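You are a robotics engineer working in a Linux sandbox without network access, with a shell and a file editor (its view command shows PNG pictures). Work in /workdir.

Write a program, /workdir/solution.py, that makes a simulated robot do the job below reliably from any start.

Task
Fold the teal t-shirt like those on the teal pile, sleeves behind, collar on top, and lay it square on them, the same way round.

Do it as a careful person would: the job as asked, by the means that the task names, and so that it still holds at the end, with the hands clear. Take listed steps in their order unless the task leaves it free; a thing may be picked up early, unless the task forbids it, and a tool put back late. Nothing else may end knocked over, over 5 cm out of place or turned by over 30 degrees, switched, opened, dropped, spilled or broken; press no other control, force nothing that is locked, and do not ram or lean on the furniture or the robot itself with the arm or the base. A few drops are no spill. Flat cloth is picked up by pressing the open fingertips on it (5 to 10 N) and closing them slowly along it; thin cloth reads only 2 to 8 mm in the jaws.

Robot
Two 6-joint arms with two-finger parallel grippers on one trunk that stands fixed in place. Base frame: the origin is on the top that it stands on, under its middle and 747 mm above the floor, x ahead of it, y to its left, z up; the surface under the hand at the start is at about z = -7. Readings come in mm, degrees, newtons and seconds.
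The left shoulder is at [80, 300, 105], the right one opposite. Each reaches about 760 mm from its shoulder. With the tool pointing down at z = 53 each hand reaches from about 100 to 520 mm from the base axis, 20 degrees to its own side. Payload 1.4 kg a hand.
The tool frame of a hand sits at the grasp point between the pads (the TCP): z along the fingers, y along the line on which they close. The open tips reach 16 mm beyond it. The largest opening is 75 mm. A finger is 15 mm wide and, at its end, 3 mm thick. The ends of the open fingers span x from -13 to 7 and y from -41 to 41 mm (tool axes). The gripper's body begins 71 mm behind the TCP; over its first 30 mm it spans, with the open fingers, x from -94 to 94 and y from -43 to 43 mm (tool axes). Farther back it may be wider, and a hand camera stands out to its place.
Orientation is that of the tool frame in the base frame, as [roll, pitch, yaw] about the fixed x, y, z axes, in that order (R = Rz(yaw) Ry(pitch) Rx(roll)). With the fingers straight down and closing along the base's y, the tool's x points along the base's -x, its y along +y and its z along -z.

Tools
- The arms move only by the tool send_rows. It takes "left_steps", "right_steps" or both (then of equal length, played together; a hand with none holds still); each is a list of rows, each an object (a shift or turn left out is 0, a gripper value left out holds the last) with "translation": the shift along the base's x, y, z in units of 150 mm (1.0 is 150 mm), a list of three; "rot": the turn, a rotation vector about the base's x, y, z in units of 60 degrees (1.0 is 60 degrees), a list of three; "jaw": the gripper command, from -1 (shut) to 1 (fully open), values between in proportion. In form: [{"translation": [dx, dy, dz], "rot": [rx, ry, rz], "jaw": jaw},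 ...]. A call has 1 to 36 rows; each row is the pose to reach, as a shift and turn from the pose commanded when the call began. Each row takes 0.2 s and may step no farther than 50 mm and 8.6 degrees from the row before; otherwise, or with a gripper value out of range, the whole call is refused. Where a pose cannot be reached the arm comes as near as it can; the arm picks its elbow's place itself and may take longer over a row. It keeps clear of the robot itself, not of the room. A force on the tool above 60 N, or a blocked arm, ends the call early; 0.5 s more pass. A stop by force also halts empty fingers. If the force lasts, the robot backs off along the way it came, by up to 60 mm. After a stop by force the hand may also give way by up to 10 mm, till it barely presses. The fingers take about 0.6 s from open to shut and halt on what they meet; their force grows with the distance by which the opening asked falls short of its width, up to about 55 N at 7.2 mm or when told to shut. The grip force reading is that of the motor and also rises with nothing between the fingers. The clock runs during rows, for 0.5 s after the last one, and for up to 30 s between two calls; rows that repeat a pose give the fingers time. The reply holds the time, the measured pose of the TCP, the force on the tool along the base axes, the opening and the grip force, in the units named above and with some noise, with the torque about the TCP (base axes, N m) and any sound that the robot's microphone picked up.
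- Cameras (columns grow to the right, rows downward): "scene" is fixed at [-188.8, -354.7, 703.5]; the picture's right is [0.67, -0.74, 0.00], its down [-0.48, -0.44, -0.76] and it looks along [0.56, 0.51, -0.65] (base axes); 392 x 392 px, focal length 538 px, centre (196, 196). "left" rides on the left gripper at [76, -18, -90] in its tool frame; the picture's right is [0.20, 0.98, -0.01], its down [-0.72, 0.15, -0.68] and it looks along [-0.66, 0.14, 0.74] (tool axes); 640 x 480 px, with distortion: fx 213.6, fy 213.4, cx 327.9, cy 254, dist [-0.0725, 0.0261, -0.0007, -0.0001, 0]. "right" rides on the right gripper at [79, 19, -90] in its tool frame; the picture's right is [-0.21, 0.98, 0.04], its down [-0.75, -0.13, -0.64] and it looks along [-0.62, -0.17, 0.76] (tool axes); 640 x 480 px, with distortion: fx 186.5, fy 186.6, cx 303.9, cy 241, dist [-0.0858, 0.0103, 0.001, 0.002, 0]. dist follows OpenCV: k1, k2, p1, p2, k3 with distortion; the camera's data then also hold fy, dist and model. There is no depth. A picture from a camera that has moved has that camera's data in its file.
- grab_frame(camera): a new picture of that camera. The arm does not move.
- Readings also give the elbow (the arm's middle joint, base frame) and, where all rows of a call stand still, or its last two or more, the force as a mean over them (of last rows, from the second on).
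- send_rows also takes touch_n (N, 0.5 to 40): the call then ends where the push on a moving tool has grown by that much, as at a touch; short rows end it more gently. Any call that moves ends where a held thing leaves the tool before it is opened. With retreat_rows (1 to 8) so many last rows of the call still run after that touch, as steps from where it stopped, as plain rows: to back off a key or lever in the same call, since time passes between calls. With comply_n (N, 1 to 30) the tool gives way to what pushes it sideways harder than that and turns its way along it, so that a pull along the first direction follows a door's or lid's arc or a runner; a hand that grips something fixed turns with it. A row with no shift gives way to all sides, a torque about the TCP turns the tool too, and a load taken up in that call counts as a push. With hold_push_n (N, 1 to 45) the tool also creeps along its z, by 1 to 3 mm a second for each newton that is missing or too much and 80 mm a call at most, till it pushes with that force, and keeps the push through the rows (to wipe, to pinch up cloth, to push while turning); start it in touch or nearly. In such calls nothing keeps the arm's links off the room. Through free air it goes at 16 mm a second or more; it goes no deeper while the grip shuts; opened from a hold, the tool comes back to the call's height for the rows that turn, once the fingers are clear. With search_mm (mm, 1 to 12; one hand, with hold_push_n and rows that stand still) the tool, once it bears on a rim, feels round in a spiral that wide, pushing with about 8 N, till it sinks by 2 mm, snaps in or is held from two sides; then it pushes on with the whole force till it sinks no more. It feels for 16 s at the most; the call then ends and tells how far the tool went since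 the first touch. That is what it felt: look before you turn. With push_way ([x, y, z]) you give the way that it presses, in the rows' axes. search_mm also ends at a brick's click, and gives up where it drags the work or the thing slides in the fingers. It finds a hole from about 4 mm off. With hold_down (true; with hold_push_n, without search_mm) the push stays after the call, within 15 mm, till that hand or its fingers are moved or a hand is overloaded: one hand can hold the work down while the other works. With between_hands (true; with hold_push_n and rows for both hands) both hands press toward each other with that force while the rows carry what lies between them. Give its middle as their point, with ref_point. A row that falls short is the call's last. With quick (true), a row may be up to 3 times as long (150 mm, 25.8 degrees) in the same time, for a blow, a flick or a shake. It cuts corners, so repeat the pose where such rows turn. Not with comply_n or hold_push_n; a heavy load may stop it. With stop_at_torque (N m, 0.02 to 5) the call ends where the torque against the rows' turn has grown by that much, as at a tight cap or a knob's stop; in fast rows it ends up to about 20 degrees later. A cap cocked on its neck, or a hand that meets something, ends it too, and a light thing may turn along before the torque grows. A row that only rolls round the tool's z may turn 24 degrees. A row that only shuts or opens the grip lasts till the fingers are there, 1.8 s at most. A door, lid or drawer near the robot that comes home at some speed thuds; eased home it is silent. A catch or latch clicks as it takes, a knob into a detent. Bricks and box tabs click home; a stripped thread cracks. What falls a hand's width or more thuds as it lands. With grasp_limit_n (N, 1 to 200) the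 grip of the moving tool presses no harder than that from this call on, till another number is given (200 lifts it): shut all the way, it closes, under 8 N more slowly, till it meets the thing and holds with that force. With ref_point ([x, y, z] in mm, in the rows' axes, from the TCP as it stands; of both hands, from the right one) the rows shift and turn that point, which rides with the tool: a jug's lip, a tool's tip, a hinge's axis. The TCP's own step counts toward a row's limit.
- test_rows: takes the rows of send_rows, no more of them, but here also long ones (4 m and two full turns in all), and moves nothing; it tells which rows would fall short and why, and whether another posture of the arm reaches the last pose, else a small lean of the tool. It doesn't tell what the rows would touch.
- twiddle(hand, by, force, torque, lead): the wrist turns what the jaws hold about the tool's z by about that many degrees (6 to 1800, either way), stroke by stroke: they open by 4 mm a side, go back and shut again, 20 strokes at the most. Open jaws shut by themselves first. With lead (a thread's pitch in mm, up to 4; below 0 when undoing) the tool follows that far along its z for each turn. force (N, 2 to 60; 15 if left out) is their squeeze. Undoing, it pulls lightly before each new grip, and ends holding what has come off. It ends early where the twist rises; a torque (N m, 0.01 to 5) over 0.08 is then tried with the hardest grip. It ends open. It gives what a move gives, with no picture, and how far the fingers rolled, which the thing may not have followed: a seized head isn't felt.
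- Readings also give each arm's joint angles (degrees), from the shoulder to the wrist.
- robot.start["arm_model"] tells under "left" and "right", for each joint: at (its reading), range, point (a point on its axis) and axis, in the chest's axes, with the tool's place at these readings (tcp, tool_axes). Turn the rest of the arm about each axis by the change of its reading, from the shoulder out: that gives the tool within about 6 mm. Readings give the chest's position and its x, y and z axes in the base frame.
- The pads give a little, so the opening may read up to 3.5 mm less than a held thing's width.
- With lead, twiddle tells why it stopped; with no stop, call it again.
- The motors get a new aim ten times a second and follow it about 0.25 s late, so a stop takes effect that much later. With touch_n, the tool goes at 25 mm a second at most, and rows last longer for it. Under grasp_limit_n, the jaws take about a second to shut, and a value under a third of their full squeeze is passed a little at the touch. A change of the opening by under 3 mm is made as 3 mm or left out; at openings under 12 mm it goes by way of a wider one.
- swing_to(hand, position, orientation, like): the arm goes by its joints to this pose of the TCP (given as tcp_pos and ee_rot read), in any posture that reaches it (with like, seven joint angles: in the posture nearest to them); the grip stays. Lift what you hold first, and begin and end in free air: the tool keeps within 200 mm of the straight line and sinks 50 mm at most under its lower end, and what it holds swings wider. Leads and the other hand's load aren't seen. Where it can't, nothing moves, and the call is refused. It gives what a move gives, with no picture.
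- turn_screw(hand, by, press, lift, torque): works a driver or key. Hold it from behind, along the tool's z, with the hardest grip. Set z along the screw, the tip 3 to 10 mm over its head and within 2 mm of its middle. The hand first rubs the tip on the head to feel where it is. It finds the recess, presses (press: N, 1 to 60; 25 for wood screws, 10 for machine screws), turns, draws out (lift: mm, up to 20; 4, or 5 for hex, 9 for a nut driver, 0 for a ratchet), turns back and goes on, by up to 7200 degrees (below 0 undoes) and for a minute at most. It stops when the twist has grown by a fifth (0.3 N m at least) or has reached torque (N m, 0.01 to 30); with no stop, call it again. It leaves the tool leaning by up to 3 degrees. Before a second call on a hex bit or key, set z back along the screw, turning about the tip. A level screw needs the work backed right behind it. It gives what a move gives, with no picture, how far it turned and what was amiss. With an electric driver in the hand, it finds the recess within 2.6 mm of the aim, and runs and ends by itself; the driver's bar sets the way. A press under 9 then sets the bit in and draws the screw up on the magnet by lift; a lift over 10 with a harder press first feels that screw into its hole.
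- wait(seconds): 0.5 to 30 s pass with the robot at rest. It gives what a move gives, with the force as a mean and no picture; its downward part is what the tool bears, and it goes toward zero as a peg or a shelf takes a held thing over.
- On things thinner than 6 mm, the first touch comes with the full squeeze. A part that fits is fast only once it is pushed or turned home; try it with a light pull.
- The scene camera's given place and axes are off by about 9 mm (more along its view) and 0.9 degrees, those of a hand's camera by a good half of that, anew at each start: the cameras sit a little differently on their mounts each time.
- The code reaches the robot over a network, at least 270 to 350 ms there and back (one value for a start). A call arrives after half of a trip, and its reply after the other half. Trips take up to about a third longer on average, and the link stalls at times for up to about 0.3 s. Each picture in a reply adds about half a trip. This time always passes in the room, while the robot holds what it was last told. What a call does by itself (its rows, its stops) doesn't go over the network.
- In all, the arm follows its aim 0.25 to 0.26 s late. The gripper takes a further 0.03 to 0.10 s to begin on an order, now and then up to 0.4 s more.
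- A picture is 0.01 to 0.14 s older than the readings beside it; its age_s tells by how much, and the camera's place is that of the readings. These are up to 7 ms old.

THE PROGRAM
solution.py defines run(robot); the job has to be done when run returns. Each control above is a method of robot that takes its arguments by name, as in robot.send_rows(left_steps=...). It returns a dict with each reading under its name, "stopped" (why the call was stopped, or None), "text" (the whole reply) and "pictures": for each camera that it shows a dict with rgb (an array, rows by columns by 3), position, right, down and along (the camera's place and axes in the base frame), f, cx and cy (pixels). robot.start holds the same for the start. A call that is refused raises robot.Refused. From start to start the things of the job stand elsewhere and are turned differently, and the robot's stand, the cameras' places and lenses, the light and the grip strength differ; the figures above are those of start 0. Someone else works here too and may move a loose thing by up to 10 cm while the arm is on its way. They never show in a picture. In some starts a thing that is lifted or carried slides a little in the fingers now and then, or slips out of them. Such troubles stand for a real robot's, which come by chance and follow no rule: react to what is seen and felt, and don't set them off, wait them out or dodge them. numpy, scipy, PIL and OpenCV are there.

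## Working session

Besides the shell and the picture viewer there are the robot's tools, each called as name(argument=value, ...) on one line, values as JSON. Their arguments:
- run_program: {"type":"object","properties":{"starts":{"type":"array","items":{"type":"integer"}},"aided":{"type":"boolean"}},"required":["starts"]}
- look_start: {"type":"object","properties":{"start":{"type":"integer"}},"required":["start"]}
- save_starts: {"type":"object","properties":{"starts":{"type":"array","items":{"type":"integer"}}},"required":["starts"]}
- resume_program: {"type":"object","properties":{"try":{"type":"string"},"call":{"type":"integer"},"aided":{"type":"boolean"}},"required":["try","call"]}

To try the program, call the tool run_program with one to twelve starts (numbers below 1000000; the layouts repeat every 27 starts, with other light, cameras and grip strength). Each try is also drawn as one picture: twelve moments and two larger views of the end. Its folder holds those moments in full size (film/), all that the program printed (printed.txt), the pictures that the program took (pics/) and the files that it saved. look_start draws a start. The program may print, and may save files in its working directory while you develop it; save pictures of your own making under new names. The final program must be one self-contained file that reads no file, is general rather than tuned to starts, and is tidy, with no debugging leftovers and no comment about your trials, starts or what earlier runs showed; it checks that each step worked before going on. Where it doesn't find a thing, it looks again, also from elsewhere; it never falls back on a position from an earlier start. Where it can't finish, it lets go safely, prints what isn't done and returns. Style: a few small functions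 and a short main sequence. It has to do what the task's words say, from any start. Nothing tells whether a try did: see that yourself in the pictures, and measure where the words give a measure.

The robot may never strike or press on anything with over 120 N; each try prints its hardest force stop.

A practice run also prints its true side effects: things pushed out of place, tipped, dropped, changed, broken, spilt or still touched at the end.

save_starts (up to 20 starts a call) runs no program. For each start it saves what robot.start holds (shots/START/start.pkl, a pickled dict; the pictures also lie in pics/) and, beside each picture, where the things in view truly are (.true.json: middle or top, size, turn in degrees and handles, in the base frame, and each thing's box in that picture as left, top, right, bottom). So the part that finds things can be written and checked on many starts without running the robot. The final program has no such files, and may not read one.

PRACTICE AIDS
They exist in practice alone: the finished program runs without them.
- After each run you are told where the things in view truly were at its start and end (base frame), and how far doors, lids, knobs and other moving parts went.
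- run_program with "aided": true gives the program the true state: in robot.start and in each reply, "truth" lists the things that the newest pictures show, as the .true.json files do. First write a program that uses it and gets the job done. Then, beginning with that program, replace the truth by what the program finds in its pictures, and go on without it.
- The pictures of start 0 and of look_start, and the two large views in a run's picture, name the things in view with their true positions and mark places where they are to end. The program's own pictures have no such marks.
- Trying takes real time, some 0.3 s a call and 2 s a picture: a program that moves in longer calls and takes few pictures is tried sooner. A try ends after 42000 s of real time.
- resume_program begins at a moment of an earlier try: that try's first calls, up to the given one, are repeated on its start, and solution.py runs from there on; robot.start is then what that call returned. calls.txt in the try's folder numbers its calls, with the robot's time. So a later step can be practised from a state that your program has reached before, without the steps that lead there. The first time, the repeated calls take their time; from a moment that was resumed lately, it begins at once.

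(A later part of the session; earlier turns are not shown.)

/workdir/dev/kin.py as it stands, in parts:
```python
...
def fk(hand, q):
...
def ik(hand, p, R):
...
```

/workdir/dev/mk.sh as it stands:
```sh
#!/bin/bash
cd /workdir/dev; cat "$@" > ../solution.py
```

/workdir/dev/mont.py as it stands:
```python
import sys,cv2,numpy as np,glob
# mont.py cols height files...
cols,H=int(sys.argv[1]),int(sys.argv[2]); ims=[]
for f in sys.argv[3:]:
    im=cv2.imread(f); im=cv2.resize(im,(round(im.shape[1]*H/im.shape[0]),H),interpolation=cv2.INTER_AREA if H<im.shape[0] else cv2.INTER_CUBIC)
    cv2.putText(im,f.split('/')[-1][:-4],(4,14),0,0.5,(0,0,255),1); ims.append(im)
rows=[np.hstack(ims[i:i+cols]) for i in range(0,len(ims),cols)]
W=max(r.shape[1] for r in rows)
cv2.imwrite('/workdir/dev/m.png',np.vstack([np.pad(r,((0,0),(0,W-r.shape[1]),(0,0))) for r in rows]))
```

run_program(starts=[0,1,2,3,4,6,7,9,5,12,16,18], aided=true)

```text
start 0: the program ran to its end; ended at 86 s after 56 calls; force stops 0; side effects: none; picture: runs/006_start0/film.png
truly, at the start (base frame, mm): teal t-shirt middle [320.0, -64.0, -5.0], its own corners (two of the hem, then the upper outer ends) [[555.0, -226.0, -6.0], [548.0, 107.0, -5.0], [201.0, 186.0, -5.0], [210.0, -318.0, -5.0]], the middle of its top edge [117.0, -68.0, -6.0], 100% lying open; folded teal t-shirt middle [379.0, 332.0, 22.0]; folded teal t-shirt middle [385.0, 326.0, 2.0]
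truly, at the end (base frame, mm): teal t-shirt middle [320.0, -64.0, -5.0], its own corners (two of the hem, then the upper outer ends) [[555.0, -226.0, -6.0], [548.0, 107.0, -5.0], [201.0, 186.0, -5.0], [210.0, -318.0, -5.0]], the middle of its top edge [117.0, -68.0, -6.0], 100% lying open; folded teal t-shirt middle [379.0, 332.0, 22.0]; folded teal t-shirt middle [385.0, 326.0, 2.0]
left hand would fall short: row 1 (row 1: joint 4 at its end (1 is at the shoulder); short by 112.0 mm and 0.0 degrees; no clear p
left hand would fall short: row 1 (row 1: joint 4 at its end (1 is at the shoulder); short by 391.0 mm and 0.0 degrees; no clear p
right hand would fall short: row 1 (row 1: joint 4 at its end (1 is at the shoulder); short by 124.0 mm and 0.0 degrees; no clear 
right hand would fall short: row 1 (row 1: joint 4 at its end (1 is at the shoulder); short by 407.0 mm and 0.0 degrees; no clear 
start real 1 sim 0.0 
side real 9 sim 5.2 
pile real 17 sim 13.1 
fwd real 22 sim 16.8 
v real 25 sim 19.9 
v real 29 sim 23.6 
v real 32 sim 26.7 
v real 37 sim 31.5 
v real 40 sim 34.1 
v real 44 sim 37.1 
v real 47 sim 40.2 
v real 50 sim 42.8 
v real 54 sim 46.4 
v real 58 sim 49.2 
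v real 62 sim 54.1 
v real 65 sim 56.8 
v real 69 sim 59.6 
v real 72 sim 62.6 
j real 74 sim 65.0 
j real 75 sim 66.7 
j real 76 sim 68.0 
j real 78 sim 69.8 
j real 79 sim 71.3 
j real 81 sim 73.2 
j real 82 sim 74.5 
j real 83 sim 76.2 
j real 84 sim 77.6 
j real 86 sim 79.5 
j real 87 sim 80.7 
j real 88 sim 82.6 
j real 90 sim 84.0 
j real 91 sim 85.7

start 1: the program ran to its end; ended at 81 s after 56 calls; force stops 0; side effects: none; picture: runs/006_start1/film.png
truly, at the start (base frame, mm): teal t-shirt middle [304.0, -23.0, 1.0], its own corners (two of the hem, then the upper outer ends) [[544.0, -177.0, 1.0], [527.0, 156.0, 1.0], [177.0, 223.0, 1.0], [203.0, -280.0, 1.0]], the middle of its top edge [102.0, -33.0, 1.0], 100% lying open; folded teal t-shirt middle [391.0, 409.0, 29.0]; folded teal t-shirt middle [396.0, 403.0, 9.0]
truly, at the end (base frame, mm): teal t-shirt middle [304.0, -23.0, 1.0], its own corners (two of the hem, then the upper outer ends) [[544.0, -177.0, 1.0], [527.0, 156.0, 1.0], [177.0, 223.0, 1.0], [203.0, -280.0, 1.0]], the middle of its top edge [102.0, -33.0, 1.0], 100% lying open; folded teal t-shirt middle [391.0, 409.0, 29.0]; folded teal t-shirt middle [396.0, 403.0, 9.0]
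left hand would fall short: row 1 (row 1: joint 4 at its end (1 is at the shoulder); short by 111.0 mm and 0.0 degrees; no clear p
left hand would fall short: row 1 (row 1: joint 4 at its end (1 is at the shoulder); short by 389.0 mm and 0.0 degrees; no clear p
right hand would fall short: row 1 (row 1: joint 4 at its end (1 is at the shoulder); short by 129.0 mm and 0.0 degrees; no clear 
right hand would fall short: row 1 (row 1: joint 4 at its end (1 is at the shoulder); short by 413.0 mm and 0.0 degrees; no clear 
start real 1 sim 0.0 
side real 9 sim 4.8 
pile real 17 sim 12.2 
fwd real 21 sim 15.8 
v real 24 sim 18.7 
v real 27 sim 22.2 
v real 30 sim 24.9 
v real 35 sim 29.8 
v real 37 sim 32.2 
v real 41 sim 35.1 
v real 44 sim 37.9 
v real 47 sim 40.4 
v real 51 sim 43.8 
v real 54 sim 46.5 
v real 58 sim 51.1 
v real 61 sim 53.6 
v real 64 sim 56.2 
v real 68 sim 59.1 
j real 69 sim 61.4 
j real 71 sim 63.0 
j real 72 sim 64.2 
j real 73 sim 66.0 
j real 74 sim 67.0 
j real 75 sim 68.8 
j real 76 sim 70.0 
j real 78 sim 71.6 
j real 79 sim 73.0 
j real 80 sim 74.9 
j real 81 sim 76.0 
j real 83 sim 77.8 
j real 84 sim 79.0 
j real 85 sim 80.6

start 2: the program ran to its end; ended at 85 s after 56 calls; force stops 0; side effects: none; picture: runs/006_start2/film.png
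truly, at the start (base frame, mm): teal t-shirt middle [339.0, -9.0, -6.0], its own corners (two of the hem, then the upper outer ends) [[562.0, -186.0, -6.0], [579.0, 146.0, -6.0], [237.0, 249.0, -5.0], [212.0, -255.0, -5.0]], the middle of its top edge [137.0, 1.0, -6.0], 100% lying open; folded teal t-shirt middle [423.0, 336.0, 22.0]; folded teal t-shirt middle [429.0, 329.0, 2.0]
truly, at the end (base frame, mm): teal t-shirt middle [339.0, -9.0, -6.0], its own corners (two of the hem, then the upper outer ends) [[562.0, -186.0, -6.0], [579.0, 146.0, -6.0], [237.0, 249.0, -5.0], [212.0, -255.0, -5.0]], the middle of its top edge [137.0, 1.0, -6.0], 100% lying open; folded teal t-shirt middle [423.0, 336.0, 22.0]; folded teal t-shirt middle [429.0, 329.0, 2.0]
left hand would fall short: row 1 (row 1: joint 4 at its end (1 is at the shoulder); short by 112.0 mm and 0.0 degrees; no clear p
left hand would fall short: row 1 (row 1: joint 4 at its end (1 is at the shoulder); short by 391.0 mm and 0.0 degrees; no clear p
right hand would fall short: row 1 (row 1: joint 4 at its end (1 is at the shoulder); short by 123.0 mm and 0.0 degrees; no clear 
right hand would fall short: row 1 (row 1: joint 4 at its end (1 is at the shoulder); short by 407.0 mm and 0.0 degrees; no clear 
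start real 1 sim 0.0 
side real 8 sim 4.9 
pile real 17 sim 12.7 
fwd real 22 sim 16.5 
v real 25 sim 19.6 
v real 29 sim 23.2 
v real 32 sim 25.9 
v real 37 sim 30.9 
v real 40 sim 33.5 
v real 43 sim 36.4 
v real 46 sim 39.4 
v real 49 sim 41.9 
v real 52 sim 45.7 
v real 55 sim 48.5 
v real 60 sim 53.4 
v real 64 sim 56.0 
v real 67 sim 58.8 
v real 71 sim 61.7 
j real 72 sim 64.1 
j real 74 sim 65.8 
j real 75 sim 67.0 
j real 76 sim 68.9 
j real 77 sim 70.0 
j real 79 sim 71.8 
j real 80 sim 73.3 
j real 81 sim 75.0 
j real 83 sim 76.6 
j real 84 sim 78.5 
j real 85 sim 79.7 
j real 87 sim 81.6 
j real 88 sim 82.8 
j real 90 sim 84.5

start 3: the program ran to its end; ended at 82 s after 56 calls; force stops 0; side effects: none; picture: runs/006_start3/film.png
truly, at the start (base frame, mm): teal t-shirt middle [359.0, 56.0, 1.0], its own corners (two of the hem, then the upper outer ends) [[618.0, -64.0, 1.0], [556.0, 263.0, 1.0], [200.0, 283.0, 2.0], [294.0, -213.0, 2.0]], the middle of its top edge [160.0, 18.0, 1.0], 100% lying open; folded teal t-shirt middle [419.0, 488.0, 29.0]; folded teal t-shirt middle [427.0, 486.0, 9.0]
truly, at the end (base frame, mm): teal t-shirt middle [359.0, 56.0, 1.0], its own corners (two of the hem, then the upper outer ends) [[618.0, -64.0, 1.0], [556.0, 263.0, 1.0], [200.0, 283.0, 2.0], [294.0, -213.0, 2.0]], the middle of its top edge [160.0, 18.0, 1.0], 100% lying open; folded teal t-shirt middle [419.0, 488.0, 29.0]; folded teal t-shirt middle [427.0, 486.0, 9.0]
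left hand would fall short: row 1 (row 1: joint 4 at its end (1 is at the shoulder); short by 112.0 mm and 0.0 degrees; no clear p
left hand would fall short: row 1 (row 1: joint 4 at its end (1 is at the shoulder); short by 393.0 mm and 0.0 degrees; no clear p
right hand would fall short: row 1 (row 1: joint 4 at its end (1 is at the shoulder); short by 124.0 mm and 0.0 degrees; no clear 
right hand would fall short: row 1 (row 1: joint 4 at its end (1 is at the shoulder); short by 407.0 mm and 0.0 degrees; no clear 
start real 1 sim 0.0 
side real 8 sim 4.8 
pile real 17 sim 12.3 
fwd real 22 sim 15.9 
v real 25 sim 18.9 
v real 28 sim 22.4 
v real 32 sim 25.2 
v real 37 sim 29.9 
v real 40 sim 32.4 
v real 43 sim 35.1 
v real 46 sim 38.1 
v real 49 sim 40.6 
v real 53 sim 44.1 
v real 56 sim 47.0 
v real 61 sim 51.9 
v real 64 sim 54.4 
v real 67 sim 57.1 
v real 70 sim 60.0 
j real 72 sim 62.3 
j real 73 sim 63.9 
j real 75 sim 65.2 
j real 76 sim 67.0 
j real 77 sim 68.0 
j real 78 sim 69.8 
j real 80 sim 71.1 
j real 81 sim 72.7 
j real 82 sim 74.4 
j real 84 sim 76.2 
j real 85 sim 77.3 
j real 86 sim 79.1 
j real 88 sim 80.5 
j real 89 sim 82.1

start 4: the program ran to its end; ended at 81 s after 56 calls; force stops 0; side effects: none; picture: runs/006_start4/film.png
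truly, at the start (base frame, mm): teal t-shirt middle [314.0, -7.0, -2.0], its own corners (two of the hem, then the upper outer ends) [[561.0, -150.0, -3.0], [528.0, 181.0, -2.0], [176.0, 232.0, -2.0], [225.0, -270.0, -2.0]], the middle of its top edge [112.0, -27.0, -3.0], 100% lying open; folded teal t-shirt middle [319.0, 423.0, 25.0]; folded teal t-shirt middle [325.0, 417.0, 5.0]
truly, at the end (base frame, mm): teal t-shirt middle [314.0, -7.0, -2.0], its own corners (two of the hem, then the upper outer ends) [[561.0, -150.0, -3.0], [528.0, 181.0, -2.0], [176.0, 232.0, -2.0], [225.0, -270.0, -2.0]], the middle of its top edge [112.0, -27.0, -3.0], 100% lying open; folded teal t-shirt middle [319.0, 423.0, 25.0]; folded teal t-shirt middle [325.0, 417.0, 5.0]
left hand would fall short: row 1 (row 1: joint 4 at its end (1 is at the shoulder); short by 112.0 mm and 0.0 degrees; no clear p
left hand would fall short: row 1 (row 1: joint 4 at its end (1 is at the shoulder); short by 393.0 mm and 0.0 degrees; no clear p
right hand would fall short: row 1 (row 1: joint 4 at its end (1 is at the shoulder); short by 124.0 mm and 0.0 degrees; no clear 
right hand would fall short: row 1 (row 1: joint 4 at its end (1 is at the shoulder); short by 407.0 mm and 0.0 degrees; no clear 
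start real 1 sim 0.0 
side real 8 sim 4.7 
pile real 16 sim 12.2 
fwd real 21 sim 15.7 
v real 24 sim 18.7 
v real 27 sim 22.1 
v real 30 sim 24.8 
v real 36 sim 29.6 
v real 39 sim 32.1 
v real 42 sim 34.8 
v real 44 sim 37.7 
v real 47 sim 40.1 
v real 51 sim 43.6 
v real 54 sim 46.3 
v real 58 sim 51.0 
v real 61 sim 53.5 
v real 64 sim 56.2 
v real 68 sim 59.1 
j real 69 sim 61.4 
j real 70 sim 63.0 
j real 72 sim 64.4 
j real 73 sim 66.2 
j real 74 sim 67.2 
j real 76 sim 69.0 
j real 77 sim 70.2 
j real 78 sim 71.8 
j real 80 sim 73.3 
j real 81 sim 75.1 
j real 82 sim 76.1 
j real 83 sim 77.9 
j real 85 sim 79.3 
j real 86 sim 81.0

start 6: the program ran to its end; ended at 85 s after 56 calls; force stops 0; side effects: none; picture: runs/006_start6/film.png
truly, at the start (base frame, mm): teal t-shirt middle [316.0, 39.0, -6.0], its own corners (two of the hem, then the upper outer ends) [[586.0, -54.0, -6.0], [490.0, 265.0, -6.0], [134.0, 248.0, -5.0], [279.0, -235.0, -5.0]], the middle of its top edge [122.0, -19.0, -6.0], 100% lying open; folded teal t-shirt middle [367.0, 472.0, 22.0]; folded teal t-shirt middle [374.0, 467.0, 2.0]
truly, at the end (base frame, mm): teal t-shirt middle [316.0, 39.0, -6.0], its own corners (two of the hem, then the upper outer ends) [[586.0, -54.0, -6.0], [490.0, 265.0, -6.0], [134.0, 248.0, -5.0], [279.0, -235.0, -5.0]], the middle of its top edge [122.0, -19.0, -6.0], 100% lying open; folded teal t-shirt middle [367.0, 472.0, 22.0]; folded teal t-shirt middle [374.0, 467.0, 2.0]
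left hand would fall short: row 1 (row 1: joint 4 at its end (1 is at the shoulder); short by 111.0 mm and 0.0 degrees; no clear p
left hand would fall short: row 1 (row 1: joint 4 at its end (1 is at the shoulder); short by 391.0 mm and 0.0 degrees; no clear p
right hand would fall short: row 1 (row 1: joint 4 at its end (1 is at the shoulder); short by 122.0 mm and 0.0 degrees; no clear 
right hand would fall short: row 1 (row 1: joint 4 at its end (1 is at the shoulder); short by 405.0 mm and 0.0 degrees; no clear 
start real 1 sim 0.0 
side real 8 sim 5.0 
pile real 17 sim 12.7 
fwd real 22 sim 16.5 
v real 25 sim 19.6 
v real 29 sim 23.2 
v real 33 sim 26.1 
v real 38 sim 31.0 
v real 41 sim 33.6 
v real 44 sim 36.4 
v real 48 sim 39.4 
v real 51 sim 42.0 
v real 55 sim 45.6 
v real 58 sim 48.5 
v real 63 sim 53.5 
v real 66 sim 56.1 
v real 70 sim 58.8 
v real 73 sim 61.8 
j real 75 sim 64.2 
j real 76 sim 65.9 
j real 77 sim 67.3 
j real 79 sim 69.2 
j real 80 sim 70.2 
j real 81 sim 72.2 
j real 83 sim 73.4 
j real 84 sim 75.1 
j real 85 sim 76.6 
j real 87 sim 78.5 
j real 88 sim 79.6 
j real 89 sim 81.5 
j real 91 sim 82.8 
j real 92 sim 84.4

start 7: the program ran to its end; ended at 83 s after 56 calls; force stops 0; side effects: none; picture: runs/006_start7/film.png
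truly, at the start (base frame, mm): teal t-shirt middle [301.0, -50.0, 2.0], its own corners (two of the hem, then the upper outer ends) [[524.0, -228.0, 1.0], [541.0, 105.0, 2.0], [199.0, 208.0, 2.0], [174.0, -296.0, 2.0]], the middle of its top edge [99.0, -39.0, 1.0], 100% lying open; folded teal t-shirt middle [398.0, 363.0, 29.0]; folded teal t-shirt middle [405.0, 359.0, 9.0]
truly, at the end (base frame, mm): teal t-shirt middle [301.0, -50.0, 2.0], its own corners (two of the hem, then the upper outer ends) [[524.0, -228.0, 1.0], [541.0, 105.0, 2.0], [199.0, 208.0, 2.0], [174.0, -296.0, 2.0]], the middle of its top edge [99.0, -39.0, 1.0], 100% lying open; folded teal t-shirt middle [398.0, 363.0, 29.0]; folded teal t-shirt middle [405.0, 359.0, 9.0]
left hand would fall short: row 1 (row 1: joint 4 at its end (1 is at the shoulder); short by 112.0 mm and 0.0 degrees; no clear p
left hand would fall short: row 1 (row 1: joint 4 at its end (1 is at the shoulder); short by 393.0 mm and 0.0 degrees; no clear p
right hand would fall short: row 1 (row 1: joint 4 at its end (1 is at the shoulder); short by 122.0 mm and 0.0 degrees; no clear 
right hand would fall short: row 1 (row 1: joint 4 at its end (1 is at the shoulder); short by 407.0 mm and 0.0 degrees; no clear 
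start real 1 sim 0.0 
side real 9 sim 4.9 
pile real 16 sim 12.5 
fwd real 21 sim 16.2 
v real 24 sim 19.3 
v real 27 sim 22.8 
v real 31 sim 25.6 
v real 35 sim 30.4 
v real 38 sim 33.0 
v real 42 sim 35.9 
v real 45 sim 38.8 
v real 48 sim 41.4 
v real 52 sim 45.1 
v real 55 sim 47.8 
v real 60 sim 52.6 
v real 63 sim 55.1 
v real 66 sim 57.9 
v real 70 sim 60.9 
j real 72 sim 63.4 
j real 73 sim 65.1 
j real 74 sim 66.3 
j real 75 sim 68.2 
j real 76 sim 69.3 
j real 78 sim 71.1 
j real 79 sim 72.4 
j real 80 sim 74.0 
j real 81 sim 75.5 
j real 83 sim 77.4 
j real 84 sim 78.4 
j real 85 sim 80.2 
j real 86 sim 81.6 
j real 88 sim 83.3

start 9: the program ran to its end; ended at 84 s after 56 calls; force stops 0; side effects: none; picture: runs/006_start9/film.png
truly, at the start (base frame, mm): teal t-shirt middle [392.0, -12.0, -2.0], its own corners (two of the hem, then the upper outer ends) [[638.0, -156.0, -2.0], [607.0, 175.0, -2.0], [254.0, 229.0, -1.0], [301.0, -273.0, -1.0]], the middle of its top edge [190.0, -30.0, -2.0], 100% lying open; folded teal t-shirt middle [357.0, 432.0, 26.0]; folded teal t-shirt middle [366.0, 433.0, 6.0]
truly, at the end (base frame, mm): teal t-shirt middle [392.0, -12.0, -2.0], its own corners (two of the hem, then the upper outer ends) [[638.0, -156.0, -2.0], [607.0, 175.0, -2.0], [254.0, 229.0, -1.0], [301.0, -273.0, -1.0]], the middle of its top edge [190.0, -30.0, -2.0], 100% lying open; folded teal t-shirt middle [357.0, 432.0, 26.0]; folded teal t-shirt middle [366.0, 433.0, 6.0]
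left hand would fall short: row 1 (row 1: joint 4 at its end (1 is at the shoulder); short by 112.0 mm and 0.0 degrees; no clear p
left hand would fall short: row 1 (row 1: joint 4 at its end (1 is at the shoulder); short by 394.0 mm and 0.0 degrees; no clear p
right hand would fall short: row 1 (row 1: joint 4 at its end (1 is at the shoulder); short by 124.0 mm and 0.0 degrees; no clear 
right hand would fall short: row 1 (row 1: joint 4 at its end (1 is at the shoulder); short by 407.0 mm and 0.0 degrees; no clear 
start real 1 sim 0.0 
side real 9 sim 5.0 
pile real 17 sim 12.7 
fwd real 21 sim 16.3 
v real 24 sim 19.3 
v real 28 sim 22.9 
v real 31 sim 25.7 
v real 35 sim 30.5 
v real 38 sim 33.0 
v real 41 sim 35.7 
v real 44 sim 38.7 
v real 47 sim 41.2 
v real 51 sim 44.9 
v real 54 sim 47.6 
v real 58 sim 52.5 
v real 61 sim 55.1 
v real 64 sim 57.9 
v real 68 sim 60.8 
j real 69 sim 63.2 
j real 71 sim 64.9 
j real 72 sim 66.2 
j real 73 sim 68.1 
j real 74 sim 69.2 
j real 76 sim 71.1 
j real 77 sim 72.4 
j real 78 sim 74.0 
j real 79 sim 75.5 
j real 81 sim 77.4 
j real 81 sim 78.5 
j real 82 sim 80.4 
j real 83 sim 81.6 
j real 85 sim 83.3

start 5: the program ran to its end; ended at 85 s after 56 calls; force stops 0; side effects: none; picture: runs/006_start5/film.png
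truly, at the start (base frame, mm): teal t-shirt middle [296.0, 12.0, 1.0], its own corners (two of the hem, then the upper outer ends) [[388.0, -260.0, 0.0], [364.0, 16.0, 14.0], [365.0, 281.0, -1.0], [59.0, -120.0, 0.0]], the middle of its top edge [142.0, 134.0, 0.0], 96% lying open; folded teal t-shirt middle [593.0, 213.0, 28.0]; folded teal t-shirt middle [593.0, 205.0, 8.0]
truly, at the end (base frame, mm): teal t-shirt middle [296.0, 12.0, 1.0], its own corners (two of the hem, then the upper outer ends) [[388.0, -260.0, 0.0], [364.0, 16.0, 14.0], [365.0, 281.0, -1.0], [59.0, -120.0, 0.0]], the middle of its top edge [142.0, 134.0, 0.0], 96% lying open; folded teal t-shirt middle [593.0, 213.0, 28.0]; folded teal t-shirt middle [593.0, 205.0, 8.0]
left hand would fall short: row 1 (row 1: joint 4 at its end (1 is at the shoulder); short by 112.0 mm and 0.0 degrees; no clear p
left hand would fall short: row 1 (row 1: joint 4 at its end (1 is at the shoulder); short by 389.0 mm and 0.0 degrees; no clear p
right hand would fall short: row 1 (row 1: joint 4 at its end (1 is at the shoulder); short by 122.0 mm and 0.0 degrees; no clear 
right hand would fall short: row 1 (row 1: joint 4 at its end (1 is at the shoulder); short by 407.0 mm and 0.0 degrees; no clear 
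start real 4 sim 0.0 
side real 9 sim 5.0 
pile real 17 sim 12.7 
fwd real 21 sim 16.4 
v real 24 sim 19.7 
v real 28 sim 23.3 
v real 31 sim 26.1 
v real 36 sim 31.1 
v real 39 sim 33.8 
v real 43 sim 36.5 
v real 46 sim 39.7 
v real 50 sim 42.4 
v real 53 sim 46.1 
v real 58 sim 49.0 
v real 63 sim 53.7 
v real 66 sim 56.4 
v real 70 sim 59.3 
v real 73 sim 62.3 
j real 74 sim 64.8 
j real 76 sim 66.5 
j real 77 sim 67.8 
j real 78 sim 69.6 
j real 79 sim 70.7 
j real 81 sim 72.5 
j real 82 sim 73.8 
j real 83 sim 75.5 
j real 85 sim 77.1 
j real 86 sim 79.0 
j real 87 sim 80.2 
j real 90 sim 82.1 
j real 91 sim 83.4 
j real 92 sim 85.1

start 12: the program ran to its end; ended at 81 s after 56 calls; force stops 0; side effects: none; picture: runs/006_start12/film.png
truly, at the start (base frame, mm): teal t-shirt middle [345.0, -71.0, -2.0], its own corners (two of the hem, then the upper outer ends) [[583.0, -222.0, -4.0], [567.0, 111.0, -3.0], [193.0, 133.0, -4.0], [239.0, -321.0, -3.0]], the middle of its top edge [149.0, -70.0, -4.0], 99% lying open; folded teal t-shirt middle [397.0, 334.0, 25.0]; folded teal t-shirt middle [404.0, 330.0, 5.0]
truly, at the end (base frame, mm): teal t-shirt middle [345.0, -71.0, -2.0], its own corners (two of the hem, then the upper outer ends) [[583.0, -222.0, -4.0], [567.0, 111.0, -3.0], [193.0, 133.0, -4.0], [239.0, -321.0, -3.0]], the middle of its top edge [149.0, -70.0, -4.0], 99% lying open; folded teal t-shirt middle [397.0, 334.0, 25.0]; folded teal t-shirt middle [404.0, 330.0, 5.0]
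left hand would fall short: row 1 (row 1: joint 4 at its end (1 is at the shoulder); short by 119.0 mm and 0.0 degrees; no clear p
left hand would fall short: row 1 (row 1: joint 4 at its end (1 is at the shoulder); short by 400.0 mm and 0.0 degrees; no clear p
right hand would fall short: row 1 (row 1: joint 4 at its end (1 is at the shoulder); short by 124.0 mm and 0.0 degrees; no clear 
right hand would fall short: row 1 (row 1: joint 4 at its end (1 is at the shoulder); short by 407.0 mm and 0.0 degrees; no clear 
start real 1 sim 0.0 
side real 8 sim 4.8 
pile real 16 sim 12.2 
fwd real 21 sim 15.8 
v real 24 sim 18.6 
v real 27 sim 22.1 
v real 31 sim 24.8 
v real 36 sim 29.5 
v real 39 sim 32.1 
v real 42 sim 34.7 
v real 45 sim 37.6 
v real 48 sim 40.1 
v real 51 sim 43.7 
v real 54 sim 46.3 
v real 59 sim 51.0 
v real 62 sim 53.5 
v real 65 sim 56.2 
v real 68 sim 59.1 
j real 70 sim 61.4 
j real 71 sim 63.0 
j real 72 sim 64.2 
j real 74 sim 66.1 
j real 75 sim 67.2 
j real 76 sim 69.0 
j real 78 sim 70.3 
j real 79 sim 71.9 
j real 80 sim 73.3 
j real 82 sim 75.2 
j real 83 sim 76.5 
j real 84 sim 78.3 
j real 85 sim 79.6 
j real 87 sim 81.2

start 16: the program ran to its end; ended at 82 s after 56 calls; force stops 0; side effects: none; picture: runs/006_start16/film.png
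truly, at the start (base frame, mm): teal t-shirt middle [482.0, -331.0, -4.0], its own corners (two of the hem, then the upper outer ends) [[746.0, -223.0, -5.0], [464.0, -47.0, -4.0], [208.0, -294.0, -3.0], [635.0, -562.0, -4.0]], the middle of its top edge [375.0, -503.0, -5.0], 100% lying open; folded teal t-shirt middle [253.0, 39.0, 23.0]; folded teal t-shirt middle [261.0, 41.0, 3.0]
truly, at the end (base frame, mm): teal t-shirt middle [482.0, -331.0, -4.0], its own corners (two of the hem, then the upper outer ends) [[746.0, -223.0, -5.0], [464.0, -47.0, -4.0], [208.0, -294.0, -3.0], [635.0, -562.0, -4.0]], the middle of its top edge [375.0, -503.0, -5.0], 100% lying open; folded teal t-shirt middle [253.0, 39.0, 23.0]; folded teal t-shirt middle [261.0, 41.0, 3.0]
left hand would fall short: row 1 (row 1: joint 4 at its end (1 is at the shoulder); short by 111.0 mm and 0.0 degrees; no clear p
left hand would fall short: row 1 (row 1: joint 4 at its end (1 is at the shoulder); short by 391.0 mm and 0.0 degrees; no clear p
right hand would fall short: row 1 (row 1: joint 4 at its end (1 is at the shoulder); short by 122.0 mm and 0.0 degrees; no clear 
right hand would fall short: row 1 (row 1: joint 4 at its end (1 is at the shoulder); short by 406.0 mm and 0.0 degrees; no clear 
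start real 1 sim 0.0 
side real 9 sim 4.9 
pile real 16 sim 12.4 
fwd real 21 sim 15.9 
v real 23 sim 18.9 
v real 27 sim 22.4 
v real 30 sim 25.2 
v real 35 sim 29.9 
v real 38 sim 32.3 
v real 41 sim 35.0 
v real 44 sim 37.9 
v real 47 sim 40.4 
v real 51 sim 43.9 
v real 54 sim 46.7 
v real 59 sim 51.4 
v real 61 sim 53.8 
v real 65 sim 56.5 
v real 68 sim 59.5 
j real 70 sim 61.9 
j real 71 sim 63.6 
j real 72 sim 64.9 
j real 74 sim 66.7 
j real 74 sim 67.8 
j real 76 sim 69.5 
j real 77 sim 70.8 
j real 78 sim 72.4 
j real 79 sim 73.8 
j real 81 sim 75.7 
j real 82 sim 76.7 
j real 83 sim 78.5 
j real 84 sim 79.8 
j real 85 sim 81.3

start 18: the program ran to its end; ended at 84 s after 56 calls; force stops 0; side effects: none; picture: runs/006_start18/film.png
truly, at the start (base frame, mm): teal t-shirt middle [360.0, 69.0, -1.0], its own corners (two of the hem, then the upper outer ends) [[601.0, -85.0, -3.0], [578.0, 247.0, -2.0], [226.0, 306.0, -3.0], [294.0, -104.0, 13.0]], the middle of its top edge [157.0, 51.0, -3.0], 99% lying open; folded teal t-shirt middle [466.0, 358.0, 26.0]; folded teal t-shirt middle [472.0, 353.0, 6.0]
truly, at the end (base frame, mm): teal t-shirt middle [360.0, 69.0, -1.0], its own corners (two of the hem, then the upper outer ends) [[601.0, -85.0, -3.0], [578.0, 247.0, -2.0], [226.0, 306.0, -3.0], [294.0, -104.0, 13.0]], the middle of its top edge [157.0, 51.0, -3.0], 99% lying open; folded teal t-shirt middle [466.0, 358.0, 26.0]; folded teal t-shirt middle [472.0, 353.0, 6.0]
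left hand would fall short: row 1 (row 1: joint 4 at its end (1 is at the shoulder); short by 112.0 mm and 0.0 degrees; no clear p
left hand would fall short: row 1 (row 1: joint 4 at its end (1 is at the shoulder); short by 391.0 mm and 0.0 degrees; no clear p
right hand would fall short: row 1 (row 1: joint 4 at its end (1 is at the shoulder); short by 122.0 mm and 0.0 degrees; no clear 
right hand would fall short: row 1 (row 1: joint 4 at its end (1 is at the shoulder); short by 407.0 mm and 0.0 degrees; no clear 
start real 1 sim 0.0 
side real 8 sim 5.1 
pile real 15 sim 12.8 
fwd real 20 sim 16.6 
v real 23 sim 19.7 
v real 26 sim 23.2 
v real 30 sim 26.1 
v real 34 sim 30.8 
v real 37 sim 33.4 
v real 40 sim 36.2 
v real 43 sim 39.1 
v real 46 sim 41.7 
v real 49 sim 45.2 
v real 53 sim 48.0 
v real 58 sim 52.8 
v real 60 sim 55.4 
v real 63 sim 58.1 
v real 66 sim 61.1 
j real 68 sim 63.6 
j real 69 sim 65.2 
j real 70 sim 66.5 
j real 71 sim 68.4 
j real 72 sim 69.4 
j real 74 sim 71.3 
j real 75 sim 72.6 
j real 76 sim 74.2 
j real 79 sim 75.9 
j real 80 sim 77.7 
j real 81 sim 78.8 
j real 82 sim 80.6 
j real 83 sim 81.9 
j real 84 sim 83.7
```

```bash
cd /workdir; ls runs; cat runs/*_start2/printed.txt | cut -c1-250
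```

```text
002_start1
004_start0
005_start0
006_start0
006_start1
006_start12
006_start16
006_start18
006_start2
006_start3
006_start4
006_start5
006_start6
006_start7
006_start9
left hand would fall short: row 1 (row 1: joint 4 at its end (1 is at the shoulder); short by 112.0 mm and 0.0 degrees; no clear p
left hand would fall short: row 1 (row 1: joint 4 at its end (1 is at the shoulder); short by 391.0 mm and 0.0 degrees; no clear p
right hand would fall short: row 1 (row 1: joint 4 at its end (1 is at the shoulder); short by 123.0 mm and 0.0 degrees; no clear 
right hand would fall short: row 1 (row 1: joint 4 at its end (1 is at the shoulder); short by 407.0 mm and 0.0 degrees; no clear 
start real 1 sim 0.0 
side real 8 sim 4.9 
pile real 17 sim 12.7 
fwd real 22 sim 16.5 
v real 25 sim 19.6 
v real 29 sim 23.2 
v real 32 sim 25.9 
v real 37 sim 30.9 
v real 40 sim 33.5 
v real 43 sim 36.4 
v real 46 sim 39.4 
v real 49 sim 41.9 
v real 52 sim 45.7 
v real 55 sim 48.5 
v real 60 sim 53.4 
v real 64 sim 56.0 
v real 67 sim 58.8 
v real 71 sim 61.7 
j real 72 sim 64.1 
j real 74 sim 65.8 
j real 75 sim 67.0 
j real 76 sim 68.9 
j real 77 sim 70.0 
j real 79 sim 71.8 
j real 80 sim 73.3 
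j real 81 sim 75.0 
j real 83 sim 76.6 
j real 84 sim 78.5 
j real 85 sim 79.7 
j real 87 sim 81.6 
j real 88 sim 82.8 
j real 90 sim 84.5 
```

```bash
cd /workdir
cat > dev/t5.py <<'E'
import sys; sys.path.insert(0,'dev')
from kin import *
import pickle
np.set_printoptions(precision=1,suppress=True,linewidth=200,floatmode='fixed',sign=' ')
def mq(r,h): return ik(h,r[h+'_tcp_pos'],Rot.from_euler('xyz',r[h+'_ee_rot'],degrees=True).as_matrix())
L=pickle.load(open('runs/006_start0/log.pkl','rb'))
for h in ['left','right']:
    prev=None
    for e in L[:24]:
        c=e['cmd'][h]; m=mq(e['r'],h)
        if prev is None or np.abs(c-prev).max()>0.01:
            print(h[0],''.join('+' if d>0.3 else '-' if d<-0.3 else '0' for d in (c-prev if prev is not None else c*0)),m-c,np.array(e['r'][h+'_tcp_pos'])-fk(h,c)[0], np.abs(np.delete(e['r'][h+'_joint angles'],2)-m).max().round(1))
        prev=c
E
python3 dev/t5.py; python3 dev/mont.py 4 300 $(ls runs/006_start12/pics/*.png | sed -n '4,15p')
```

```text
l 000000 [ 0.0  0.0  0.0  0.0  0.0  0.0] [ 0.0  0.0  0.0] 0.1
l --++-+ [ 0.2  1.5 -1.1  0.1  1.1 -1.6] [ 2.9  2.2 -6.3] 0.1
l +---+- [-0.4  0.6  0.9  1.2 -0.7  0.9] [ -2.2  -0.5 -12.6] 0.0
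l +-++-+ [-0.4  0.6 -1.2 -0.5  0.8 -1.4] [ 6.7  3.8  4.5] 0.1
l ++-0-+ [-0.0 -0.7  1.4 -0.7  1.1 -1.1] [-0.2  4.6 -4.5] 0.1
l +--0++ [-0.6  0.6  0.2 -0.2 -0.7 -1.4] [ 3.5 -1.3 -3.5] 0.1
l -+00-- [ 0.1 -0.6  1.0 -0.6  1.0  0.6] [ 0.2  1.1 -1.6] 0.1
l -+00+- [ 0.5 -1.2  0.1  0.1 -0.7  1.5] [-4.3 -5.0  7.4] 0.2
l ++--0+ [-0.1 -1.5  1.4  0.4 -0.6 -1.3] [-5.8  3.1  4.7] 0.1
l +-+-0+ [-0.1  0.8 -0.5  0.4 -0.4 -0.7] [-0.3 -0.2 -2.1] 0.1
l --0+-- [ 0.4 -0.4 -0.2 -1.2  0.7  1.5] [ 4.1 -1.1  3.7] 0.1
l 0+---+ [-0.2 -0.4  1.6  1.0  0.5 -2.0] [-9.8  5.8 -6.1] 0.1
l ------ [-0.1 -0.1  0.7  1.0  0.6 -0.2] [-6.2  2.9 -4.1] 0.1
l ++---+ [-0.5 -0.7  0.7  1.3  0.4 -1.1] [-7.0  7.3 -0.9] 0.0
l --++++ [-0.1 -0.2 -1.1 -0.6 -0.1 -1.1] [ 6.2  0.1  7.1] 0.1
l ++0-+0 [-0.5 -0.6 -1.0  1.0 -0.6 -0.8] [-0.4  2.6  8.2] 0.1
l --+++- [ 0.2  1.4 -1.4  0.4 -0.6  0.6] [ 4.3 -4.0 -1.1] 0.1
r 000000 [ 0.0  0.0  0.0  0.0  0.0  0.0] [-0.0  0.0 -0.0] 0.1
r --+--+ [ 0.6  1.2 -0.9  0.6  1.5 -1.1] [ 1.0  0.8 -6.2] 0.1
r +---+- [-0.7  0.6  0.8  0.8 -1.4  0.7] [ -0.6   0.2 -11.8] 0.1
r +-++-+ [-1.0  0.2 -0.5 -0.9  0.6 -2.2] [ 6.3 -6.1  2.9] 0.1
r ++-0-+ [-0.8 -0.7  1.3  0.6  1.1 -2.0] [ -0.6 -10.7  -3.7] 0.1
r +--0++ [-0.6  0.7 -0.6 -0.3 -0.9 -1.4] [ 2.6  1.6  0.5] 0.1
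r -+00-- [ 0.8 -0.6 -0.5  0.6  1.7  1.1] [-3.4  1.0  2.6] 0.1
r -+00+- [ 0.4 -0.8 -0.8  0.1 -1.1  1.1] [-1.2  6.8  8.9] 0.1
r ++--0+ [-0.4 -1.7  1.5  1.0 -0.9 -1.7] [-7.0 -6.0  5.6] 0.1
r +-+-0+ [-0.7  0.9 -1.1  1.3 -0.7 -1.8] [ 1.3 -2.7  0.2] 0.1
r --0+-- [ 0.3  0.1 -0.2 -0.9  0.7  1.5] [ 3.9  1.1  1.8] 0.1
r ++---+ [-0.1 -1.1  2.4  0.8  0.6 -2.0] [-12.3  -6.2  -6.2] 0.1
r -+++-+ [ 0.4 -1.2  1.5 -0.8  0.8 -0.8] [-3.0 -1.0  0.4] 0.1
r ----++ [ 0.4  1.6  1.5 -0.3 -0.6 -1.1] [ -3.0   3.6 -16.7] 0.1
r +++-++ [-0.5 -0.1  0.6  0.7 -0.9 -0.9] [-5.1 -2.6 -2.7] 0.0
r -0++-- [ 0.0 -0.0 -0.0 -0.9  0.7  0.5] [ 4.1 -1.0  0.7] 0.1
r +++-++ [-0.4 -1.3  0.1  0.5 -1.0 -1.1] [-2.9 -1.3  7.6] 0.0
```

View /workdir/dev/m.png

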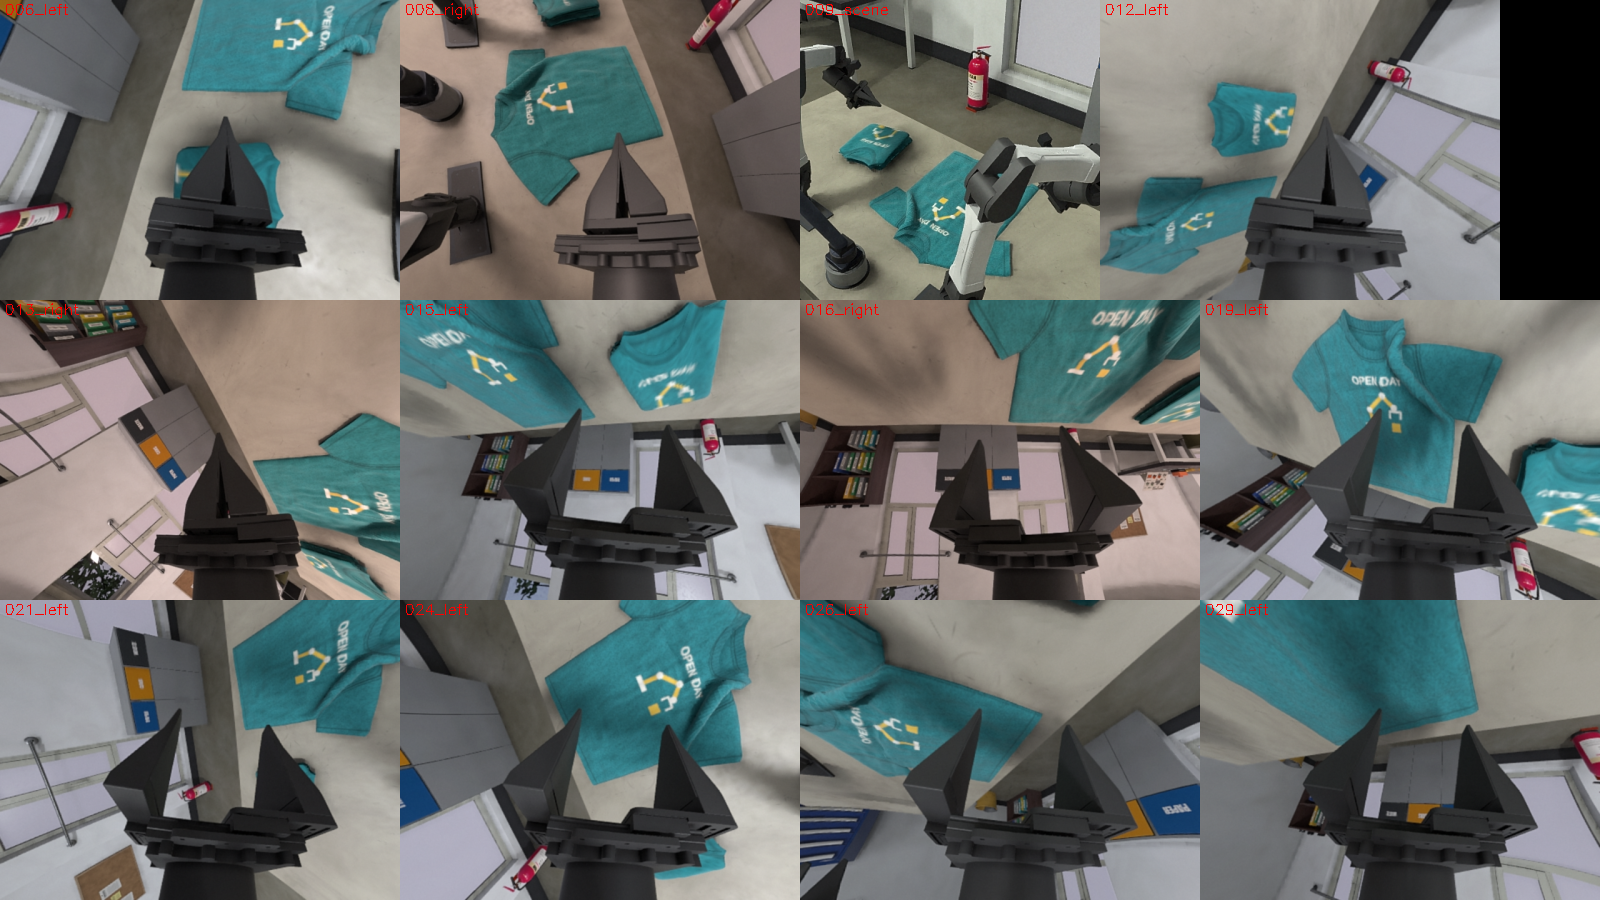

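```bash
cd /workdir; cat > dev/t6.py <<'E'
import sys,glob; sys.path.insert(0,'dev')
from kin import *
import pickle
np.set_printoptions(precision=2,suppress=True,linewidth=200,floatmode='fixed',sign=' ')
def mq(r,h): return ik(h,r[h+'_tcp_pos'],Rot.from_euler('xyz',r[h+'_ee_rot'],degrees=True).as_matrix())
def jac(h,q):
    p,R=fk(h,q); J=np.zeros((6,6))
    for i in range(6):
        p2,R2=fk(h,q+np.eye(6)[i]*0.01); J[:3,i]=(p2-p)/1000; J[3:,i]=Rot.from_matrix(R2@R.T).as_rotvec()
    return J/np.radians(0.01)
A=[]
for f in sorted(glob.glob('runs/006_*/log.pkl')):
  L=pickle.load(open(f,'rb'))
  for h in ['left','right']:
    prev=None; E=[];T=[];S=[];H=[]; sg=np.zeros(6)
    for k,e in enumerate(L):
        c=e['cmd'][h]; m=mq(e['r'],h); r=e['r']
        if prev is not None and np.abs(c-prev).max()>0.01:
            E.append(m-c); T.append(jac(h,m).T@np.r_[r[h+'_contact_force'],r[h+'_ft_torque']]); S.append(np.sign(c-prev)*(abs(c-prev)>3)); H.append(e['tag']=='j' and k%2==1)
        prev=c
    E,T,S=map(np.array,(E,T,S))
    fit=[np.linalg.lstsq(np.c_[-S[S[:,i]!=0,i],np.ones((S[:,i]!=0).sum())],E[S[:,i]!=0,i],rcond=None) for i in range(6)]
    if len(A)<10: print(f[9:16],h[0],'play',np.array([x[0][0] for x in fit]),'bias',np.array([x[0][1] for x in fit]),'res',np.array([np.sqrt(x[1][0]/(S[:,i]!=0).sum()) for i,x in enumerate(fit)]))
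    A.append((E,T,S,np.array(H)))
E,T,S,H=[np.concatenate(x) for x in zip(*A)]
for sel in (H,~H):
  for i in range(6):
    k=np.polyfit(np.radians(E[sel,i]),T[sel,i],1); print(i,k,np.corrcoef(E[sel,i],T[sel,i])[0,1].round(2),'play',(-E[sel,i]*S[sel,i]).sum()/abs(S[sel,i]).sum(),'tau',(-T[sel,i]*S[sel,i]).sum()/abs(S[sel,i]).sum())
E
python3 dev/t6.py
```

```text
start0/ l play [ 0.22  0.87  1.01  0.87  0.86  1.16] bias [-0.07 -0.01 -0.04  0.06  0.11 -0.12] res [ 0.20  0.50  0.38  0.32  0.15  0.38]
start0/ r play [ 0.45  0.89  0.94  0.96  1.06  1.31] bias [-0.10 -0.09  0.14 -0.03  0.00 -0.26] res [ 0.31  0.37  0.73  0.36  0.34  0.37]
start1/ l play [ 0.40  0.67  0.91  1.07  1.18  1.22] bias [-0.11 -0.02  0.27  0.07  0.16 -0.20] res [ 0.27  0.62  0.64  0.37  0.31  0.36]
start1/ r play [ 0.33  0.79  1.01  0.99  0.83  1.32] bias [ 0.02  0.09 -0.11  0.02  0.23 -0.05] res [ 0.30  0.37  0.80  0.39  0.20  0.44]
start12 l play [ 0.26  0.61  1.04  0.88  1.24  1.14] bias [ 0.03 -0.05  0.18  0.40  0.18 -0.08] res [ 0.33  0.78  0.82  0.39  0.26  0.37]
start12 r play [ 0.17  0.87  1.24  1.11  0.99  1.16] bias [-0.01  0.05  0.30 -0.12  0.35 -0.10] res [ 0.20  0.53  0.74  0.40  0.23  0.38]
start16 l play [ 0.18  0.82  0.96  1.03  1.20  1.16] bias [-0.06  0.03 -0.01  0.14  0.16 -0.13] res [ 0.16  0.43  0.26  0.16  0.24  0.29]
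start16 r play [ 0.34  0.86  1.03  1.00  1.10  1.13] bias [-0.00 -0.00  0.14  0.06  0.19 -0.07] res [ 0.19  0.53  0.34  0.26  0.26  0.28]
start18 l play [ 0.23  0.74  0.87  1.04  1.02  1.04] bias [-0.00  0.09 -0.14  0.28  0.21 -0.06] res [ 0.15  0.43  0.62  0.33  0.30  0.32]
start18 r play [ 0.20  0.87  1.08  0.98  0.95  0.94] bias [-0.02  0.04  0.05  0.11  0.19 -0.06] res [ 0.15  0.41  0.33  0.20  0.21  0.26]
0 [ 28.30   0.09] 0.54 play 0.15695898930287408 tau 0.16513561298045568
1 [ 0.59  0.07] 0.01 play 0.9025498552638168 tau 0.10976676299409718
2 [ 81.84   0.23] 0.83 play 0.9144072843835045 tau 1.6487560896691542
3 [-8.51  0.25] -0.11 play 0.8400554811173454 tau -0.3877644573862796
4 [ 2.13 -0.04] 0.18 play 0.6892220660319457 tau 0.030410701743469326
5 [ 7.22  0.01] 0.81 play 0.7859730424405065 tau 0.09306023822937033
0 [20.45 -0.05] 0.29 play 0.2943564776447609 tau 0.09195197418185631
1 [-6.70  0.49] -0.14 play 0.8358419970489122 tau -0.17575639490419454
2 [ 73.22   0.19] 0.79 play 1.0429763017914324 tau 1.9058482361444506
3 [ 10.14   0.38] 0.13 play 1.0702310192896909 tau 0.5114330571711215
4 [ 0.10  0.05] 0.01 play 1.086763296524185 tau 0.04273023751275673
5 [ 4.51  0.02] 0.55 play 1.2541922388313083 tau 0.09418402060957409
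```

```bash
cd /workdir; cat > dev/vis.py <<'E'
import cv2
def tealness(rgb):
    r, g, b = cv2.split(cv2.GaussianBlur(rgb.astype(np.float32), (0, 0), 0.8))
    return (np.minimum(g, 1.2 * b) - r) / (g + r + 12) * (b < 1.6 * g)
def cam_axes(p):
    u,_,v=np.linalg.svd(np.array([p['right'],p['down'],p['along']]).T); return u@v
def rays(p,uv):
    K=np.array([[p['f'],0,p['cx']-.5],[0,p.get('fy',p['f']),p['cy']-.5],[0,0,1]])
    xy=cv2.undistortPointsIter(np.asarray(uv,float).reshape(-1,1,2),K,np.array(p.get('dist',np.zeros(5)),float),None,None,(3,60,1e-6)).reshape(-1,2)
    return np.c_[xy,np.ones(len(xy))]
def proj(p,X,o=None,A=None):
    c=(np.asarray(X,float)-(p['position'] if o is None else o))@(cam_axes(p) if A is None else A)
    x,y=c[...,0]/c[...,2],c[...,1]/c[...,2]
    r2=x*x+y*y
    ok=(c[...,2]>0)&(r2<7)
    if 'dist' in p:
        k1,k2,p1,p2,k3=p['dist']; f=1+k1*r2+k2*r2*r2+k3*r2**3
        x,y=x*f+2*p1*x*y+p2*(r2+2*x*x),y*f+p1*(r2+2*y*y)+2*p2*x*y
    return np.stack([np.where(ok,x*p['f']+p['cx']-.5,-9),y*p.get('fy',p['f'])+p['cy']-.5],-1)
def ground(o,A,d,z):
    w=d@A.T; return o+w*((z-o[2])/np.minimum(w[:,2],-1e-3))[:,None]
E
cat > dev/lib.py <<'E'
import sys,glob,pickle,json
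for f in ('kin','vis'): exec(open(f'/workdir/dev/{f}.py').read())
np.set_printoptions(precision=1,suppress=True,linewidth=200,floatmode='fixed',sign=' ')
def mq(r,h): return ik(h,r[h+'_tcp_pos'],Rot.from_euler('xyz',r[h+'_ee_rot'],degrees=True).as_matrix())
def truth(i):
    th={}
    for c in ['scene','left','right']:
        for t in json.load(open(f'/workdir/shots/{i%27}/pics/000_{c}.true.json'))['things']: th[t['centre'][2]]=t
    return [th[k] for k in sorted(th)]
E
cat > dev/t7.py <<'E'
exec(open('dev/lib.py').read())
out=[]
for i in [0,7]:
    L=pickle.load(open(f'runs/006_start{i}/log.pkl','rb'))
    p=L[1]['pics']['right']; t=truth(i)[0]
    T=tealness(p['rgb']); m=(T>0.2).astype(np.uint8)
    print(np.percentile(T[m>0],[10,50,90])*100)
    c=max(cv2.findContours(m,0,1)[0],key=cv2.contourArea)[:,0].astype(float)
    d=rays(p,c); G=ground(p['position'],cam_axes(p),d,t['centre'][2])
    oc=np.array(t['own_corners'])[:,:2]
    ev=(oc[1]-oc[0]+oc[2]-oc[3]); ev/=np.linalg.norm(ev); eu=np.array([ev[1],-ev[0]]); o=(oc[0]+oc[1])/2
    loc=lambda P:np.c_[(P[:,:2]-o)@eu,(P[:,:2]-o)@ev]
    print(loc(oc),loc(np.array([t['neck'],t['centre']])))
    g=loc(G)
    dirs=[(1,-1),(1,1),(-1,.8),(-1,-.8)]
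    idx=[np.argmax(g@dd) for dd in dirs]
    H=cv2.getPerspectiveTransform(loc(oc).astype(np.float32),d[idx,:2].astype(np.float32))
    U,V=np.meshgrid(np.arange(20,-480,-.6),np.arange(300,-300,-.6),indexing='ij')
    c3=np.stack([U,V,U*0+1],-1)@H.T; c3*=np.sign(c3[...,2:])
    uv=proj(p,c3,np.zeros(3),np.eye(3)).astype(np.float32)
    out.append(cv2.remap(p['rgb'][:,:,::-1],uv[...,0],uv[...,1],2))
    g=cv2.perspectiveTransform(d[None,:,:2],np.linalg.inv(H))[0]
    print(cv2.approxPolyDP(g.astype(np.float32),4,True)[:,0].T)
cv2.imwrite('dev/m.png',np.hstack(out))
E
python3 dev/t7.py
```

```text
[ 36.6  45.8  48.6]
[[   0.3 -166.5]
 [  -0.3  166.5]
 [-345.7  252.2]
 [-346.4 -251.9]] [[-434.6   -0.2]
 [-231.5   -0.1]]
[[-337.6 -376.9 -432.6 -443.6 -431.1 -432.5 -444.8 -430.0 -396.5 -350.7 -337.5 -251.4 -262.1 -160.8 -133.1 -123.5    0.3    5.2   -0.3 -250.2 -260.7 -249.7 -254.0 -324.7]
 [ 259.3  197.8   68.6   55.6   19.8  -21.1  -52.8  -74.6 -163.3 -246.6 -256.5 -202.5 -166.0 -167.1 -134.5 -165.6 -166.5  112.8  166.5  163.9  169.2  200.5  216.1  260.2]]
[ 31.5  39.3  41.8]
[[  -0.1 -166.7]
 [   0.1  166.7]
 [-346.6  252.4]
 [-346.3 -252.2]] [[-434.1    0.7]
 [-231.8   -0.1]]
[[-341.6 -386.6 -441.4 -432.7 -430.4 -442.9 -392.1 -346.3 -333.5 -250.4 -263.0 -257.4 -113.1  -91.0  -83.7  -80.6   -0.1    0.1 -253.2 -262.3 -249.3 -253.0 -323.9]
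 [ 258.6  177.3   55.4   37.3  -11.6  -51.8 -169.6 -252.2 -259.6 -205.0 -169.5 -165.8 -168.0 -142.0 -148.2 -167.6 -166.7  166.7  165.2  176.2  207.3  215.9  260.0]]
```

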